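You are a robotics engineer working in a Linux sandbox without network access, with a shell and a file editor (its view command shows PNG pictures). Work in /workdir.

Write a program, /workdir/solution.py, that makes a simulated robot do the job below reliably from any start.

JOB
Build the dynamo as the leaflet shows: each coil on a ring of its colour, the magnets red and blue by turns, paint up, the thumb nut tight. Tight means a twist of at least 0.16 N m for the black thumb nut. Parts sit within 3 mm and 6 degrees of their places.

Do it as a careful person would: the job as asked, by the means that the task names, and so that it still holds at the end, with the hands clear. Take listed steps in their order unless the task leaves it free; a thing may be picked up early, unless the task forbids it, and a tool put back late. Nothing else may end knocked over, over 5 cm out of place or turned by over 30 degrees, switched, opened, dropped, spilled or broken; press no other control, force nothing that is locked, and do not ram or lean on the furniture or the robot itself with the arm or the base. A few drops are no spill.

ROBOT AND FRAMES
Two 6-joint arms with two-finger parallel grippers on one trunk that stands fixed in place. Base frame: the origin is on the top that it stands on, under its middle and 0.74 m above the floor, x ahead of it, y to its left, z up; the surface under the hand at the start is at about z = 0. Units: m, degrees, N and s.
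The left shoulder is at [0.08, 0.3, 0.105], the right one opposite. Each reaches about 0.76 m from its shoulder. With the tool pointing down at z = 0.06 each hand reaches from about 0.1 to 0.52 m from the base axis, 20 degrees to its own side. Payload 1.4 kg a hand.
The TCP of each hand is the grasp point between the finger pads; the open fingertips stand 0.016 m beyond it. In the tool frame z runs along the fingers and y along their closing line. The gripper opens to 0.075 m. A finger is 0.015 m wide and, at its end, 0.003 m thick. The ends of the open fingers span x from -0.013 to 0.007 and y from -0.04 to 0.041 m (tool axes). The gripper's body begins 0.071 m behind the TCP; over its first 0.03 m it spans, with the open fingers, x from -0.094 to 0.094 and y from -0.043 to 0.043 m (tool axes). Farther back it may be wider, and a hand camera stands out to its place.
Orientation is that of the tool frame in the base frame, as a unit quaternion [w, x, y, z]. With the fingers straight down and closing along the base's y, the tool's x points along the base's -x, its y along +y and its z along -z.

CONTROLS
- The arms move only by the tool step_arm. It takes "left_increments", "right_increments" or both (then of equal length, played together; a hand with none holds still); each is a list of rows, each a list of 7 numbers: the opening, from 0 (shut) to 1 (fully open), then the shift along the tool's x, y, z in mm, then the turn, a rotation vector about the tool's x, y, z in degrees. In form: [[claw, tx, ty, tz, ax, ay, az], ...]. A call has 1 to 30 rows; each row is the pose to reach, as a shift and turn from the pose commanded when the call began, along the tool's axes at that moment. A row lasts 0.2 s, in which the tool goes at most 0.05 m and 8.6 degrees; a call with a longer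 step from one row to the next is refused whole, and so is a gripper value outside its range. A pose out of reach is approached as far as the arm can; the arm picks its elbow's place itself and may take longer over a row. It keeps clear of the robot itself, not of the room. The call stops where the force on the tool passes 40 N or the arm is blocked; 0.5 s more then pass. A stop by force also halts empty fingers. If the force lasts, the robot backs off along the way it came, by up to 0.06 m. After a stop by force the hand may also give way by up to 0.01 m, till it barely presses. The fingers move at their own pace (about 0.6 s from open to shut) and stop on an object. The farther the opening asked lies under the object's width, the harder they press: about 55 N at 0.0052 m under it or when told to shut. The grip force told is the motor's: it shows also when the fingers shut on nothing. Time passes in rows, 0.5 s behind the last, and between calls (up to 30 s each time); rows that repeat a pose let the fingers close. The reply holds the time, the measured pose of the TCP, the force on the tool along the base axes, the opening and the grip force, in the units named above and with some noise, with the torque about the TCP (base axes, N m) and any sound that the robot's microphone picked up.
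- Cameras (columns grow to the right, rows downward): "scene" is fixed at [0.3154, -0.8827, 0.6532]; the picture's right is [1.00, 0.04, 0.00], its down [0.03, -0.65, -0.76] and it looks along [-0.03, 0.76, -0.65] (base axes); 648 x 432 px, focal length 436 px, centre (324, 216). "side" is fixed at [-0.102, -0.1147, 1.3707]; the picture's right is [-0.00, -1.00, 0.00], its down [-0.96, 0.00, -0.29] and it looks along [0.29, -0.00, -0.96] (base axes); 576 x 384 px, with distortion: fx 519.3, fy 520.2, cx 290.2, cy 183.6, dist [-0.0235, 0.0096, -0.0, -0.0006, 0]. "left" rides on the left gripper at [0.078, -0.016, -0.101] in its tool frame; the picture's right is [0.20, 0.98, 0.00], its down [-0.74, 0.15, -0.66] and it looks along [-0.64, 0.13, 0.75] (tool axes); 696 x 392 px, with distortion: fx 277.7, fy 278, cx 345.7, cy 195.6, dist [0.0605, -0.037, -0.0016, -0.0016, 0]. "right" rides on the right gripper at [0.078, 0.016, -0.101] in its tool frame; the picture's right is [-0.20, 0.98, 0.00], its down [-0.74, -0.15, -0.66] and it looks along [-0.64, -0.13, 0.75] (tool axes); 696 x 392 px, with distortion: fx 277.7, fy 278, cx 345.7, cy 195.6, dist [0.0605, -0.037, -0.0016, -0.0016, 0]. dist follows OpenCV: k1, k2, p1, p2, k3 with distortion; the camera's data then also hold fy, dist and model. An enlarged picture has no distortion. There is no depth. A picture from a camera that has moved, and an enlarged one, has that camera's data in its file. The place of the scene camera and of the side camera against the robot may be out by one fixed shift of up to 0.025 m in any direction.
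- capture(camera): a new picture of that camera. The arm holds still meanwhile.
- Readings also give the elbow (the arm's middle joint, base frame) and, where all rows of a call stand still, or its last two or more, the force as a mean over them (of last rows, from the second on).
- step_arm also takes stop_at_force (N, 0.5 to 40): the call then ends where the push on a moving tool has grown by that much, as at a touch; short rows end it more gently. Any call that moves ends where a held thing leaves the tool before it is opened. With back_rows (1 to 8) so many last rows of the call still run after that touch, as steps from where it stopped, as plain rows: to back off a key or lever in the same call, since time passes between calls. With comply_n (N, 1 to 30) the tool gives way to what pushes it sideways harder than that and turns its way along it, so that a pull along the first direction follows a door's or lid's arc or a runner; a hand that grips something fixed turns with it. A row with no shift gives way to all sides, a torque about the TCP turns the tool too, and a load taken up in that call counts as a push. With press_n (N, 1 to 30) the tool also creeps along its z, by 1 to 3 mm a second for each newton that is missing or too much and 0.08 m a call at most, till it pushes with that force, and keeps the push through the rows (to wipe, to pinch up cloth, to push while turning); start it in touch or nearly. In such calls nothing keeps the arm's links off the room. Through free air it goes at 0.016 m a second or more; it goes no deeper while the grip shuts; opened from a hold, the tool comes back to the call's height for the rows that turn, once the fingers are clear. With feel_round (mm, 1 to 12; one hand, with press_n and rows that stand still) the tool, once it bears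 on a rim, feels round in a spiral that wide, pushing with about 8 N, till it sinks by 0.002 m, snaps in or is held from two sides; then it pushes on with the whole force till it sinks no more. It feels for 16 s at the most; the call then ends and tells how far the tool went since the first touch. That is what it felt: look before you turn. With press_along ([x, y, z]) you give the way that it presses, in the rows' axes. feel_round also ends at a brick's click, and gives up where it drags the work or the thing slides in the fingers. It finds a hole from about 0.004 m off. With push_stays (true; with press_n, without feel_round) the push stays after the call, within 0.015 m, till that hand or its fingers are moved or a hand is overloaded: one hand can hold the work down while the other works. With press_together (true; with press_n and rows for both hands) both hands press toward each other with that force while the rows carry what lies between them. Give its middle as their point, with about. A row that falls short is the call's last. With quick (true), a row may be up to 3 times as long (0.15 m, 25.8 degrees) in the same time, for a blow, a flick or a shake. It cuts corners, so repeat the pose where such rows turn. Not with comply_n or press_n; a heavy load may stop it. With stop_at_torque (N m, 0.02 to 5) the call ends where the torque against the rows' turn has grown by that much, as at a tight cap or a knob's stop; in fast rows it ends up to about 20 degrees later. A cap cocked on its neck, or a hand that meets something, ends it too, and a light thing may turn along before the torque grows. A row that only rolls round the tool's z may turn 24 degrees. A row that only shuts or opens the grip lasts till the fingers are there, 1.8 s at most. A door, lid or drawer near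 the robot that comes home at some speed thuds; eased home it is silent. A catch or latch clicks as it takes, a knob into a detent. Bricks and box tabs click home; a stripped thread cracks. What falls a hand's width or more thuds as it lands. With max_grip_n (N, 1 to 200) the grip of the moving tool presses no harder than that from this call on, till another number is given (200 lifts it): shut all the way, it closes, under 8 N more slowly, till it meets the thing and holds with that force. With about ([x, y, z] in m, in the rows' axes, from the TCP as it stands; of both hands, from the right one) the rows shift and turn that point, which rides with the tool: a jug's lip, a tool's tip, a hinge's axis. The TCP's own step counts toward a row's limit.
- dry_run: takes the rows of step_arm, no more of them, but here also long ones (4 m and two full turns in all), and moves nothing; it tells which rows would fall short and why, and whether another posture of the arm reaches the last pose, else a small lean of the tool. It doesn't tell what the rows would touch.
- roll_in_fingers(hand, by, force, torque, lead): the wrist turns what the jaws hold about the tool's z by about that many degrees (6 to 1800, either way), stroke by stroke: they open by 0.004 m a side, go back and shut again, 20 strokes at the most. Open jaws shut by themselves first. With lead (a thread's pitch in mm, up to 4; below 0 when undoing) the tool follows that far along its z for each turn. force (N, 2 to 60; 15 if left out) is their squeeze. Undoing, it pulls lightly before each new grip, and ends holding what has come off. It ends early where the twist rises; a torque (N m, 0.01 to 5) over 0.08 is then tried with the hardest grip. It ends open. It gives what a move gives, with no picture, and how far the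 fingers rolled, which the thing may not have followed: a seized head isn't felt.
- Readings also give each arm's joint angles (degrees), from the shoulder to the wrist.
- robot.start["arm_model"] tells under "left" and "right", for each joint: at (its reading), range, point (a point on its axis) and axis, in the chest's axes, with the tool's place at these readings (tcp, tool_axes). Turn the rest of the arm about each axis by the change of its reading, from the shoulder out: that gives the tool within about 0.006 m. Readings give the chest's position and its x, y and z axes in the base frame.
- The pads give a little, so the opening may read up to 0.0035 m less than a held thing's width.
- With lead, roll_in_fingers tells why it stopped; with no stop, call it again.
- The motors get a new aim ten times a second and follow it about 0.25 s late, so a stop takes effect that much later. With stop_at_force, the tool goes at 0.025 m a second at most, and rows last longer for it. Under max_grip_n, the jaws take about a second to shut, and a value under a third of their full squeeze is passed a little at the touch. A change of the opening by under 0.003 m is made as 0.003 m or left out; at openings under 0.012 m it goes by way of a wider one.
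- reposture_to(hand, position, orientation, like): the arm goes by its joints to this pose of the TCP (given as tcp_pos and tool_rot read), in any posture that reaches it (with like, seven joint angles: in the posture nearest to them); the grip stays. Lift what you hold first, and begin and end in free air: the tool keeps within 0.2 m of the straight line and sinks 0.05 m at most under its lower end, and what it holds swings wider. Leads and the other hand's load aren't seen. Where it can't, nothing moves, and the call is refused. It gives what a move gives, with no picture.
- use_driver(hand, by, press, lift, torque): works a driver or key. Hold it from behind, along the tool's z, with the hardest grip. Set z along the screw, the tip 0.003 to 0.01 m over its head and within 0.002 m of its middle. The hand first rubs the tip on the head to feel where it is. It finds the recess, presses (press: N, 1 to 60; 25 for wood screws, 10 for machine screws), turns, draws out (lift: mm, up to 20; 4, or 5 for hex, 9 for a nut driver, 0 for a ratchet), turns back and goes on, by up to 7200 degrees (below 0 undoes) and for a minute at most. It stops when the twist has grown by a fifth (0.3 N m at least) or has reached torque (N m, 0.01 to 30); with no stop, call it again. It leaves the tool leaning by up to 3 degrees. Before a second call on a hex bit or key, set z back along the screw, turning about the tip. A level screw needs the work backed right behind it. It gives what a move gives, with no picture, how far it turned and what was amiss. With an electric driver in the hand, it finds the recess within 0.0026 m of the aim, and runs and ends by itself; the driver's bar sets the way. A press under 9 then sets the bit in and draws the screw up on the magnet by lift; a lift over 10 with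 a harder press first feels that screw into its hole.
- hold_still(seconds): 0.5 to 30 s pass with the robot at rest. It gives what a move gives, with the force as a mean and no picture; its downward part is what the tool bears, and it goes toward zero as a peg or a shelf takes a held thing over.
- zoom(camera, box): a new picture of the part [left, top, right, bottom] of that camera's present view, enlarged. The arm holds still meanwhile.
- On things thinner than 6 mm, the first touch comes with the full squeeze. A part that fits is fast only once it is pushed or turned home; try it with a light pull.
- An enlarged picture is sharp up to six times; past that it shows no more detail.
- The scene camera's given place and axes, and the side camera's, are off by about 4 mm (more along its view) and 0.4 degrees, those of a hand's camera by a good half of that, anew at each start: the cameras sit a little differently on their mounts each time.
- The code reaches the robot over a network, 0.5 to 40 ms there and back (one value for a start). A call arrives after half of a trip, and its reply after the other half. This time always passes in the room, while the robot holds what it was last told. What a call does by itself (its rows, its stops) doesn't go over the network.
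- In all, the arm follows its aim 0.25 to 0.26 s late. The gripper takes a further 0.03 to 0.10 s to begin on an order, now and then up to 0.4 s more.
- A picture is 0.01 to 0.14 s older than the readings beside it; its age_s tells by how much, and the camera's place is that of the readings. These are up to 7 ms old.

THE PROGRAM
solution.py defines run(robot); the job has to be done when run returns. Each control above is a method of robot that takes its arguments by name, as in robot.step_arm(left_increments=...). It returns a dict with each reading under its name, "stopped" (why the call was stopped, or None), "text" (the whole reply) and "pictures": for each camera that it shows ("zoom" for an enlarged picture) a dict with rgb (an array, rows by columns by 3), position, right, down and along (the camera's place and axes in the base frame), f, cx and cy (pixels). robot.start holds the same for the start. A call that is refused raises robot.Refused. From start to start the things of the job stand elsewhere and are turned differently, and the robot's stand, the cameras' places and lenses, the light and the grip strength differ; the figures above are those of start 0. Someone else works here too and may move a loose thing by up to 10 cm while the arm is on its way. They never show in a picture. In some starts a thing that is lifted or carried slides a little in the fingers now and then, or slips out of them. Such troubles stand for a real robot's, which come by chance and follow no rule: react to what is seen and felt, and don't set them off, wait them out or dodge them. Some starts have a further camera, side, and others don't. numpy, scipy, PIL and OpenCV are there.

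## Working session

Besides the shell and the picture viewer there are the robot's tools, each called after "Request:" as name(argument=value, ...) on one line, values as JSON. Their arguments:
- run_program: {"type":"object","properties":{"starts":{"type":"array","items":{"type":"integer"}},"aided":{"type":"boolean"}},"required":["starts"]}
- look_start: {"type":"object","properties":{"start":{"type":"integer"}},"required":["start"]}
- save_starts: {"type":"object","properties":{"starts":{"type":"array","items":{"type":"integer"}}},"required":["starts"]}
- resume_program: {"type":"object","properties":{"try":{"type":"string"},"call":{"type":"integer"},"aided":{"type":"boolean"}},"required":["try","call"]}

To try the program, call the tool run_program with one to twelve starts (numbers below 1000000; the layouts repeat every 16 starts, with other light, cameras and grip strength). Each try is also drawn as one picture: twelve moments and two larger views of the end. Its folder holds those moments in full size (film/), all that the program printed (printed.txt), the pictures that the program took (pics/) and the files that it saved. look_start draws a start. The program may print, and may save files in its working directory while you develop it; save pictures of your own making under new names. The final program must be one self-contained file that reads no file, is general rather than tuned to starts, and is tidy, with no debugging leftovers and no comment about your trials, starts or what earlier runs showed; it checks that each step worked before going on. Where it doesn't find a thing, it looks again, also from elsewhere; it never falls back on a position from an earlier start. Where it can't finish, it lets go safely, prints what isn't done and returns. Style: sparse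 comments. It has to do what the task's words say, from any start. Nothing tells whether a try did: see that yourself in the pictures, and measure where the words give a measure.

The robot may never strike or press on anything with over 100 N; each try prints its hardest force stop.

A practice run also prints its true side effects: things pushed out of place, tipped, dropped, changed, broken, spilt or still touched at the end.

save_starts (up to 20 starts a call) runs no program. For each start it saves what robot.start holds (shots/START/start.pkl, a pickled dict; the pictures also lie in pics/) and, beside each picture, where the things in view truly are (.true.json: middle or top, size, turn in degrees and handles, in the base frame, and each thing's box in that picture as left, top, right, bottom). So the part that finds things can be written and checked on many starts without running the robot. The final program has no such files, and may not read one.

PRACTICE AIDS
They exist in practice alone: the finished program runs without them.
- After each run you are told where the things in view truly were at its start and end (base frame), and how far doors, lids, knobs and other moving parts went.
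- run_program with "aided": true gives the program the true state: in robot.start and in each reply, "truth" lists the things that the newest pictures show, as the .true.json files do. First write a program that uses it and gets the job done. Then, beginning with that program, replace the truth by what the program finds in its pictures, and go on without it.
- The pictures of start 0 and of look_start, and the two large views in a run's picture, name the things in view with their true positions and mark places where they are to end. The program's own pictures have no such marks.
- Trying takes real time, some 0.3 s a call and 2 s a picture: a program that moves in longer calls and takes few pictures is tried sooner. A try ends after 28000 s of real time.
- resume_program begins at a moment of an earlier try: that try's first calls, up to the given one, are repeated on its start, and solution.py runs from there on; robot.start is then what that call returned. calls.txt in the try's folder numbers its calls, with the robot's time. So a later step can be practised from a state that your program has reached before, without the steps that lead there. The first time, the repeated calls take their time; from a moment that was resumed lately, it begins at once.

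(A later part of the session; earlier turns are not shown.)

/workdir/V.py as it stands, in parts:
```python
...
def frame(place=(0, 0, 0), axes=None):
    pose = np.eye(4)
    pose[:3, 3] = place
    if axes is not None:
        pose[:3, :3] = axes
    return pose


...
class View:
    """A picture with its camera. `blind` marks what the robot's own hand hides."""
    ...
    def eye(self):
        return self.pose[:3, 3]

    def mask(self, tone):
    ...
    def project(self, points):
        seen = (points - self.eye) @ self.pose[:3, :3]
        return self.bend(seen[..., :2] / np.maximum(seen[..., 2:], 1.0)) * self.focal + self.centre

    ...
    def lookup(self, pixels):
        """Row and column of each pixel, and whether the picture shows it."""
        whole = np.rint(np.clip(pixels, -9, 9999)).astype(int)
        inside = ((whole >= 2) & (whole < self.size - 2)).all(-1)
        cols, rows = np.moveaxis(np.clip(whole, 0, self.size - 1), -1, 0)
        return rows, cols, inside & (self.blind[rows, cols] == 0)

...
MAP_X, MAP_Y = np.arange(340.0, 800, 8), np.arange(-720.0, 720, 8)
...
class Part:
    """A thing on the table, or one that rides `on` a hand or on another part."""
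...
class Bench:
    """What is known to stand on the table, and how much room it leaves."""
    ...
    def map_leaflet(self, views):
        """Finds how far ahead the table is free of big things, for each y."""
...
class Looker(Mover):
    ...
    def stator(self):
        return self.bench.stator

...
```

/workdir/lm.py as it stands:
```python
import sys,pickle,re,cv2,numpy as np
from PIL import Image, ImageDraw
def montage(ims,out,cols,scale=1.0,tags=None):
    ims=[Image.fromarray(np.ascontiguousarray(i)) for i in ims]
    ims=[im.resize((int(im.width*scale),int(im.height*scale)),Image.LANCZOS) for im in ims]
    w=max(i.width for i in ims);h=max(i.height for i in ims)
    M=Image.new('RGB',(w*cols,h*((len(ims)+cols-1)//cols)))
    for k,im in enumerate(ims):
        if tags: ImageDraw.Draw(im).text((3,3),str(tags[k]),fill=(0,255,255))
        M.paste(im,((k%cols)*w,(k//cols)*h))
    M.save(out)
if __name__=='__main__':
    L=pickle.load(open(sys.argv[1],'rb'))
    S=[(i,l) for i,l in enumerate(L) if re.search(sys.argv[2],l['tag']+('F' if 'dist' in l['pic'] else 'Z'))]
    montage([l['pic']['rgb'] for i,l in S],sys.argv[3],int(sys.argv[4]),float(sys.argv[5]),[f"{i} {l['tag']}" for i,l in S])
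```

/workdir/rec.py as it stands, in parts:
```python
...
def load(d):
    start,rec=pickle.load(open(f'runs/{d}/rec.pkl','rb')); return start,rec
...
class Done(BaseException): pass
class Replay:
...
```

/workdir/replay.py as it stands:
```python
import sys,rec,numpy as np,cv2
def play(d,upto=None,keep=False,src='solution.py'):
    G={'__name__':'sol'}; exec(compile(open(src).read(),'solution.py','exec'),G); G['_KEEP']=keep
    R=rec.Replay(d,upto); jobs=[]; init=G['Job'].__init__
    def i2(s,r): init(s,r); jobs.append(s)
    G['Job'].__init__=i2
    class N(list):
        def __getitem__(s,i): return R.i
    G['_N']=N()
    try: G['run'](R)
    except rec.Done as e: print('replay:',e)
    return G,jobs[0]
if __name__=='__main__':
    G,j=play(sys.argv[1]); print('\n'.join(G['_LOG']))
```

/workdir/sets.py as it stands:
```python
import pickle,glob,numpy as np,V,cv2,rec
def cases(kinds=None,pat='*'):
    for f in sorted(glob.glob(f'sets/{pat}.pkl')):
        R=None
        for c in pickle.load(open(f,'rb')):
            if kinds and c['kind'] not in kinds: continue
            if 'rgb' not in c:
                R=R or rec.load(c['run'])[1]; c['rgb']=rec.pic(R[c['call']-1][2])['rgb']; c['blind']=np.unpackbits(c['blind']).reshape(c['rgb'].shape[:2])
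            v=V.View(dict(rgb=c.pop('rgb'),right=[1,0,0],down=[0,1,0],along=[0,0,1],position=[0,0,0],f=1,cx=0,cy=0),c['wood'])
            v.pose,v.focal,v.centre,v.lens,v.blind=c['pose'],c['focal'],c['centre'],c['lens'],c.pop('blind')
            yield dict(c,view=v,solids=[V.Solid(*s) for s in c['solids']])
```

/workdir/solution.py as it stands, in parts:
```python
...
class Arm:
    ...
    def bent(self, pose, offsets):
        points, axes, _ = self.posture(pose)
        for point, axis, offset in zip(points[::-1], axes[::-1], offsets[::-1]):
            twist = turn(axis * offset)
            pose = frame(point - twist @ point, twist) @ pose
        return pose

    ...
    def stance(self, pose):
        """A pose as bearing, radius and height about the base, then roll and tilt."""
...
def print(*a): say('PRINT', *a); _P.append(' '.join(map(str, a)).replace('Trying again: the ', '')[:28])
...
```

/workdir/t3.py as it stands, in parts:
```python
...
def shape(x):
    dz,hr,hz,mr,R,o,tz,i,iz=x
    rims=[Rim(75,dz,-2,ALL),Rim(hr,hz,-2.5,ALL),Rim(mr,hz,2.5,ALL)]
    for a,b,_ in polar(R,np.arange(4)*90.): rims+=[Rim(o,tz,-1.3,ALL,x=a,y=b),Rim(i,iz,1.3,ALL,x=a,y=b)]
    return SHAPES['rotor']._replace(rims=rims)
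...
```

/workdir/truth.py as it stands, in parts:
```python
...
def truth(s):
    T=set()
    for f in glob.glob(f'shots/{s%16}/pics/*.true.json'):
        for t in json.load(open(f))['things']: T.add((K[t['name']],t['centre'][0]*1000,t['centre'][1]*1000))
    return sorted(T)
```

View /workdir/v/a.png

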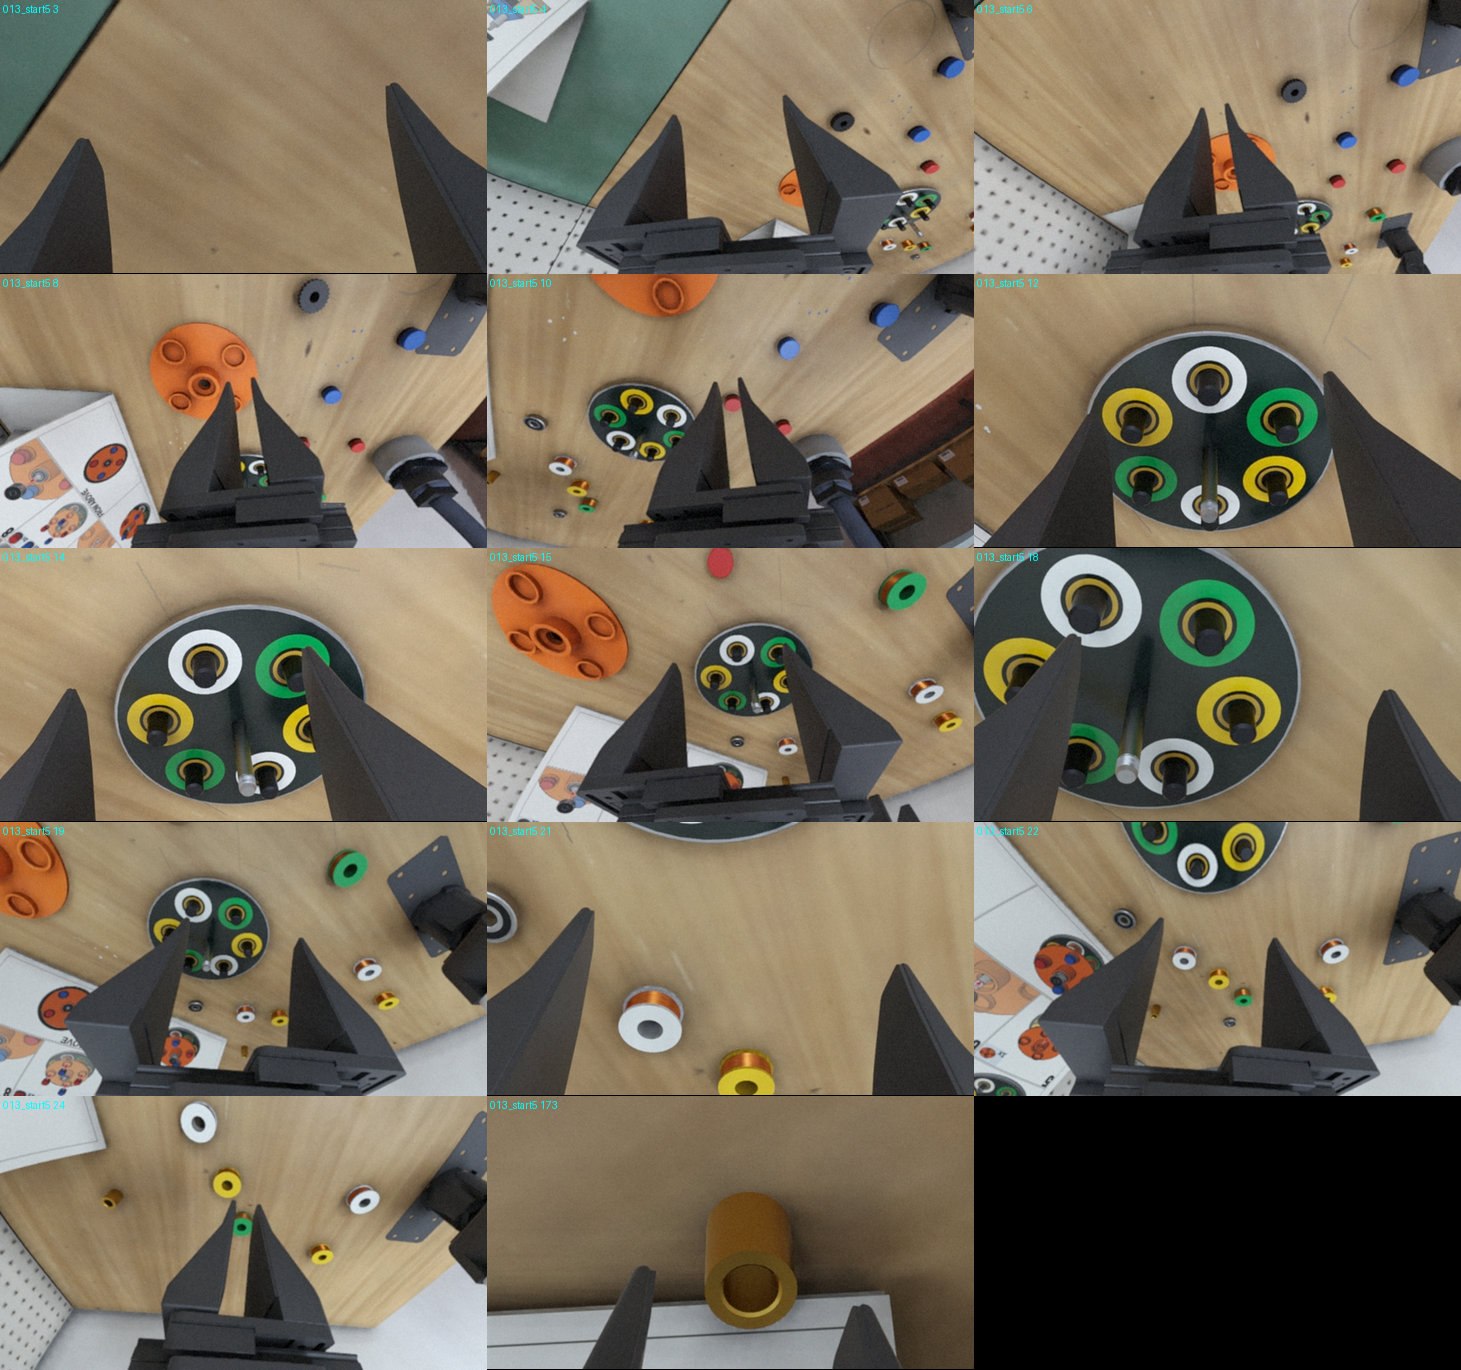

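```bash
cd /workdir && export OMP_NUM_THREADS=1 && cat truth.py; python3 - <<'E'
from truth import truth
for n in range(16): print(n,[t for t in truth(n) if t[0] in('leaflet','stator')])
import replay,numpy as np,rec
np.set_printoptions(precision=0,suppress=True,linewidth=200)
G,j=replay.play('013_start5',upto=171,src='runs/013_start5/solution.py')
print(np.c_[G['MAP_Y'],j.bench.front][70:140:2].T)
a=j.left; st,R=rec.load('013_start5'); rows=np.array(R[171][1]['left_increments'])
P=G['hand_points'](31)
for r in rows:
    T=a.bent(a.reading@G['frame'](r[1:4],G['turn'](np.radians(r[4:]))),a.offsets); W=G['apply'](T,P)
    m=W[:,0]-W[:,2]/1.4; k=m.argmax(); print(T[:3,3],a.stance(T)[3:4],'worst',W[k],round(m[k]))
E
```

```text
import json,glob,numpy as np
K={'yellow coil':'yellow','green coil':'green','white coil':'white','brass shaft sleeve':'sleeve','rotor bearing':'bearing','magnet rotor':'rotor','red rotor magnet':'red','blue rotor magnet':'blue','black thumb nut':'nut','stator plate':'stator','dynamo leaflet':'leaflet'}
def truth(s):
    T=set()
    for f in glob.glob(f'shots/{s%16}/pics/*.true.json'):
        for t in json.load(open(f))['things']: T.add((K[t['name']],t['centre'][0]*1000,t['centre'][1]*1000))
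    return sorted(T)
0 [('stator', 303.0, -110.0)]
1 [('leaflet', 619.0, -154.0), ('stator', 303.0, -210.0)]
2 [('leaflet', 566.0, 132.0)]
3 [('stator', 303.0, -110.0)]
4 [('stator', 303.0, 90.0)]
5 [('stator', 303.0, 90.0)]
6 [('stator', 303.0, -10.0)]
7 [('stator', 253.0, -60.0)]
8 [('leaflet', 605.0, -77.0)]
9 [('leaflet', 570.0, -114.0)]
10 [('stator', 303.0, -10.0)]
11 [('stator', 303.0, -110.0)]
12 [('stator', 303.0, -110.0)]
13 [('leaflet', 609.0, 61.0)]
14 [('stator', 303.0, -10.0)]
15 [('stator', 303.0, -10.0)]

replay: end
[[-160. -144. -128. -112.  -96.  -80.  -64.  -48.  -32.  -16.    0.   16.   32.   48.   64.   80.   96.  112.  128.  144.  160.  176.  192.  208.  224.  240.  256.  272.  288.  304.  320.  336.
   352.  368.  384.]
 [ 704.  704.  520.  520.  520.  520.  520.  512.  512.  512.  512.  512.  512.  512.  512.  512.  512.  512.  512.  512.  512.  512.  512.  512.  512.  512.  672.  672.  672.  672. 2000. 2000.
  2000. 2000. 2000.]]
[333.42  49.59  58.48] [-1.38] worst [431.33  15.65 113.62] 350
[353.63  63.93  58.85] [-4.88] worst [451.57  30.32 114.14] 370
[382.02  87.89  56.71] [-10.03] worst [480.    54.73 112.18] 400
[407.9  114.49  54.9 ] [-15.07] worst [505.94  81.75 110.53] 427
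[431.17 143.56  54.49] [-20.02] worst [529.27 111.23 110.25] 451
[451.54 174.72  54.09] [-24.87] worst [549.71 142.78 109.96] 471
[468.26 206.02  60.98] [-29.41] worst [566.5  174.43 116.92] 483
[481.14 235.99  78.92] [-33.51] worst [579.45 204.72 134.91] 483
[491.89 267.79  88.68] [-37.67] worst [589.02 236.94 146.92] 484
[500.12 300.35  72.9 ] [-41.76] worst [598.6  269.7  128.94] 506
[505.68 332.52  54.99] [-45.68] worst [604.25 302.16 111.02] 525
[508.25 356.55  52.12] [-48.54] worst [606.9  326.39 108.13] 530
[509.1  368.94  52.  ] [-50.] worst [607.79 338.89 108.  ] 531
```

```bash
cd /workdir && export OMP_NUM_THREADS=1 && cat > t12.py <<'E'
# saves the survey views of runs (with calibrated poses) to sets/survey/
import rec,sys,pickle,numpy as np
for run in sys.argv[1:]:
    G={'__name__':'sol'}; exec(compile(open(f'runs/{run}/solution.py').read(),'solution.py','exec'),G)
    R=rec.Replay(run); G['print']=lambda *a:None; G['_print']=lambda *a:None
    def hook(self,views):
        L=[]
        for n,k,r in [(0,0,R.start)]+R.rec:
            if not isinstance(r,str):
                t=r.get('truth') or []; t=t['things'] if isinstance(t,dict) else t
                L+=[x for x in t if 'leaflet' in x['name']][:1]
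        pickle.dump(dict(stator=self.stator.place,leaf=L[:1],views=[dict(rgb=v.rgb.astype(np.uint8),pose=v.pose,focal=v.focal,centre=v.centre,lens=v.lens,wood=v.wood,blind=v.blind) for v in views]),open(f'sets/survey/{run}.pk','wb'))
        raise rec.Done()
    G['Bench'].map_leaflet=hook
    try: G['run'](R)
    except rec.Done as e: pass
E
mkdir -p sets/survey; (python3 t12.py 013_start{1,2,4,5,7,8} 012_start{0,6,10} & python3 t12.py 013_start{9,19,27,28,29,30} 012_start{12,15,7}; wait); cat >> sets.py <<'E'
def surveys(pat='*'):
    for f in sorted(glob.glob(f'sets/survey/{pat}.pk')):
        d=pickle.load(open(f,'rb')); vs=[]
        for c in d['views']:
            v=V.View(dict(rgb=c['rgb'],right=[1,0,0],down=[0,1,0],along=[0,0,1],position=[0,0,0],f=1,cx=0,cy=0),c['wood'])
            v.pose,v.focal,v.centre,v.lens,v.blind=c['pose'],c['focal'],c['centre'],c['lens'],c['blind']; vs.append(v)
        yield f.split('/')[-1][:-3],d['stator'],d['leaf'],vs
E
cat > t13.py <<'E'
from V import *; import sets; from lm import montage
ims=[];tags=[]
for tag,S,L,views in sets.surveys():
    B=Bench([]); B.stator=Part('stator',frame(S)); B.map_leaflet(views)
    cells=np.stack([*np.meshgrid(MAP_X,MAP_Y),np.zeros((len(MAP_Y),len(MAP_X)))],-1); free,paper,seen=np.zeros((3,*cells.shape[:2]),np.uint8)
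    for view in views:
        rows,cols,shown=view.lookup(view.project(cells)); shown&=np.linalg.norm(cells-view.eye,axis=-1)<2.2*view.eye[2]; seen|=shown
        free|=cv2.morphologyEx((shown&view.mask('wood')[rows,cols]).astype(np.uint8),cv2.MORPH_OPEN,np.ones((3,3))); paper|=shown&view.mask('paper')[rows,cols]
    im=np.zeros((*free.shape,3),np.uint8); im[seen>0]=70; im[paper>0]=255; im[free>0]=(170,120,60); im[(free&paper)>0]=(220,190,150)
    Z=3; im=cv2.resize(im,None,fx=Z,fy=Z,interpolation=cv2.INTER_NEAREST); px=lambda x,y:(int(((x-MAP_X[0])/8+.5)*Z),int(((y-MAP_Y[0])/8+.5)*Z))
    for y,f in zip(MAP_Y,B.front): cv2.circle(im,px(f,y),1,(255,0,0),-1)
    if L and abs(L[0]['yaw']+90)<5:
        x,y,_=np.array(L[0]['centre'])*1000; cv2.rectangle(im,px(x-96,y-210),px(x+96,y+210),(0,200,255),1)
    ims.append(im); tags.append(tag[2:]); print(tag,S.round(),L and (L[0]['centre'],L[0]['yaw']))
montage(ims,'v/a.png',9,1,tags)
E
python3 t13.py
```

```text
012_start0 [ 306. -112.    0.] []
012_start10 [294.  -9.   0.] []
012_start12 [ 303. -113.    0.] ([0.603, -0.089, 0.133], -89.0)
012_start15 [304.  -9.   0.] ([0.616, -0.04, 0.133], -92.0)
012_start6 [301. -11.   0.] ([0.619, 0.035, 0.133], -89.0)
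012_start7 [263. -51.   0.] ([0.562, -0.026, 0.133], -89.0)
013_start1 [ 302. -212.    0.] ([0.619, -0.154, 0.133], -91.0)
013_start19 [ 308. -103.    0.] ([0.61, -0.111, 0.133], -92.0)
013_start2 [262.  41.   0.] ([0.566, 0.132, 0.133], -90.0)
013_start27 [ 322. -110.    0.] ([0.605, -0.09, 0.133], -89.0)
013_start28 [ 302. -112.    0.] ([0.606, -0.089, 0.133], -89.0)
013_start29 [309.  -5.   0.] ([0.609, 0.061, 0.133], -88.0)
013_start30 [301. -12.   0.] []
013_start4 [317.  80.   0.] []
013_start5 [290.  93.   0.] ([0.543, 0.162, 0.14], -117.0)
013_start7 [260. -49.   0.] ([0.562, -0.026, 0.133], -89.0)
013_start8 [303. -13.   0.] ([0.605, -0.077, 0.133], -90.0)
013_start9 [ 237. -111.    0.] ([0.57, -0.114, 0.133], -89.0)
```

View /workdir/v/a.png

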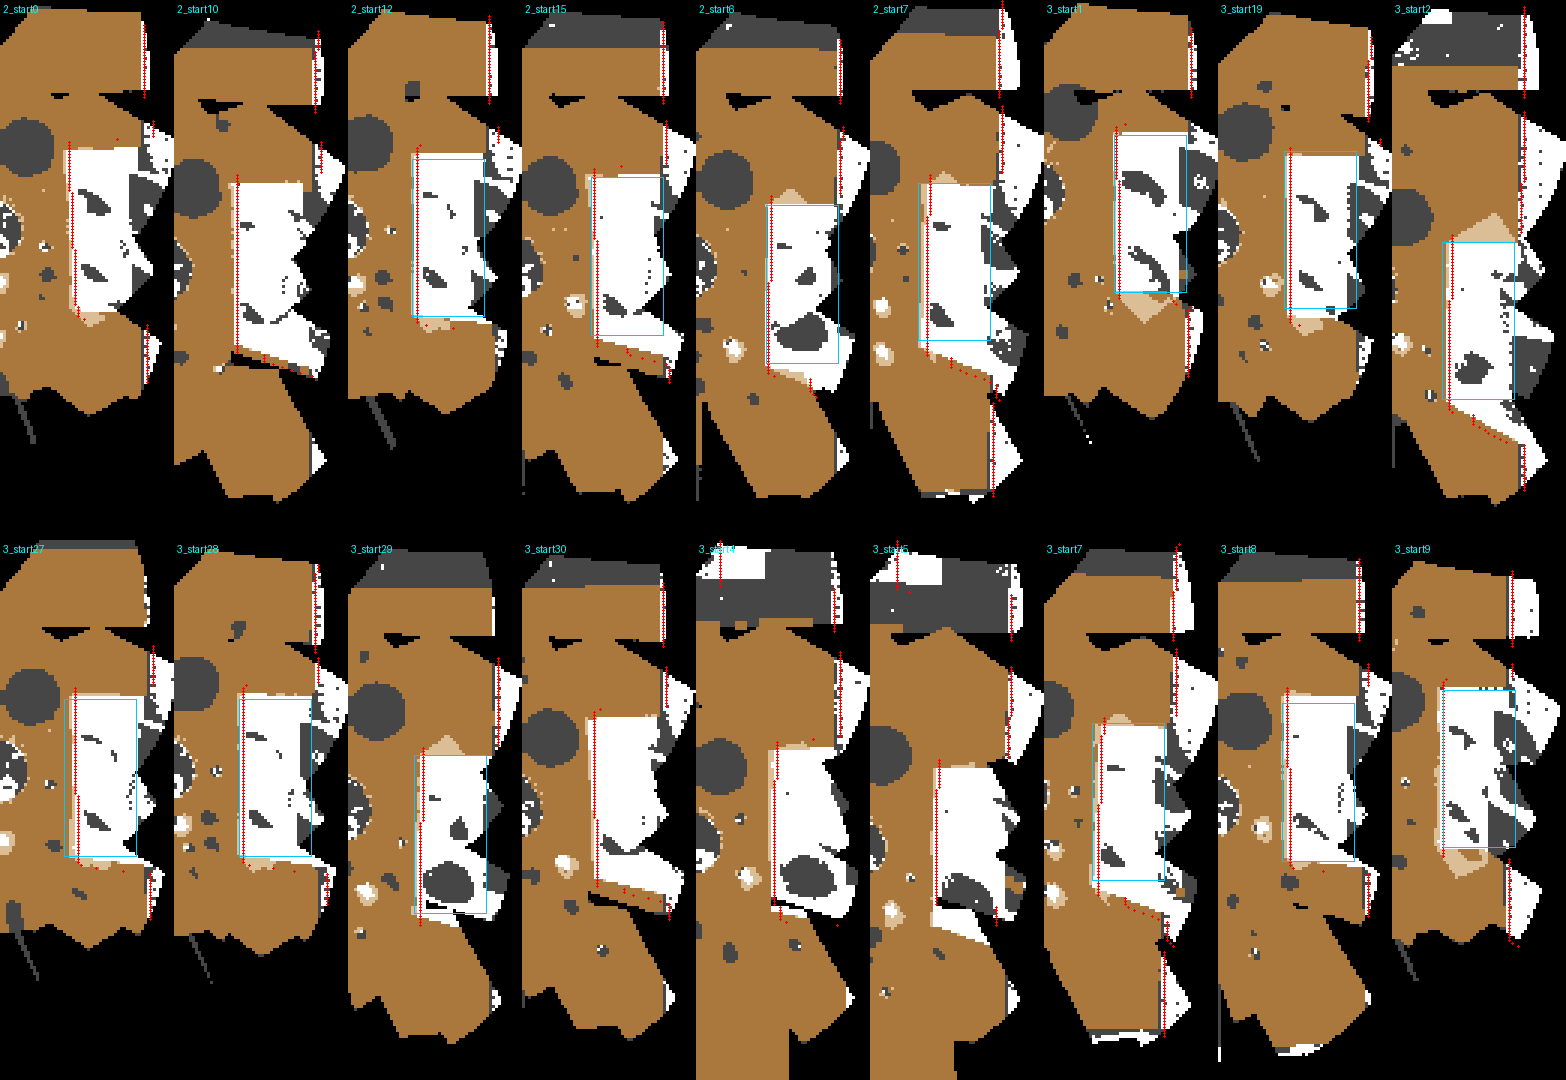

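```bash
cd /workdir && ls && wc -l p*.py
```

```text
V.py
V0.py
bak
build.py
cal1.py
cal10.pkl
cal14.pkl
cal2.py
cal3.py
cal4.py
cal5.py
cal6.pkl
col.py
col2.py
dbg.py
dev.py
events.py
exp_head.py
fake.py
fing.py
fits.py
ins.py
lay.py
lg.sh
lm.py
m1.pkl
m1.py
m2.py
m3.py
m4.py
m5.py
m6.py
meas0.py
mkset.py
mont.py
p1_geo.py
p2_vis.py
p3_arm.py
p4_bench.py
p5_move.py
p6_look.py
p7_job.py
pics
rec.py
replay.py
runs
sets
sets.py
shots
solution.py
start0
t1.py
t10.py
t11.py
t12.py
t13.py
t2.py
t3.py
t4.py
t5.py
t6.py
t7.py
t8.py
t9.py
t_survey.py
t_tip.py
tr.py
truth.py
v
vz.py
x_dry.py
x_fine.py
x_late.py
x_nut.py
x_short.py
x_survey.py
   82 p1_geo.py
  360 p2_vis.py
  283 p3_arm.py
  271 p4_bench.py
  123 p5_move.py
  188 p6_look.py
  317 p7_job.py
 1624 total
```

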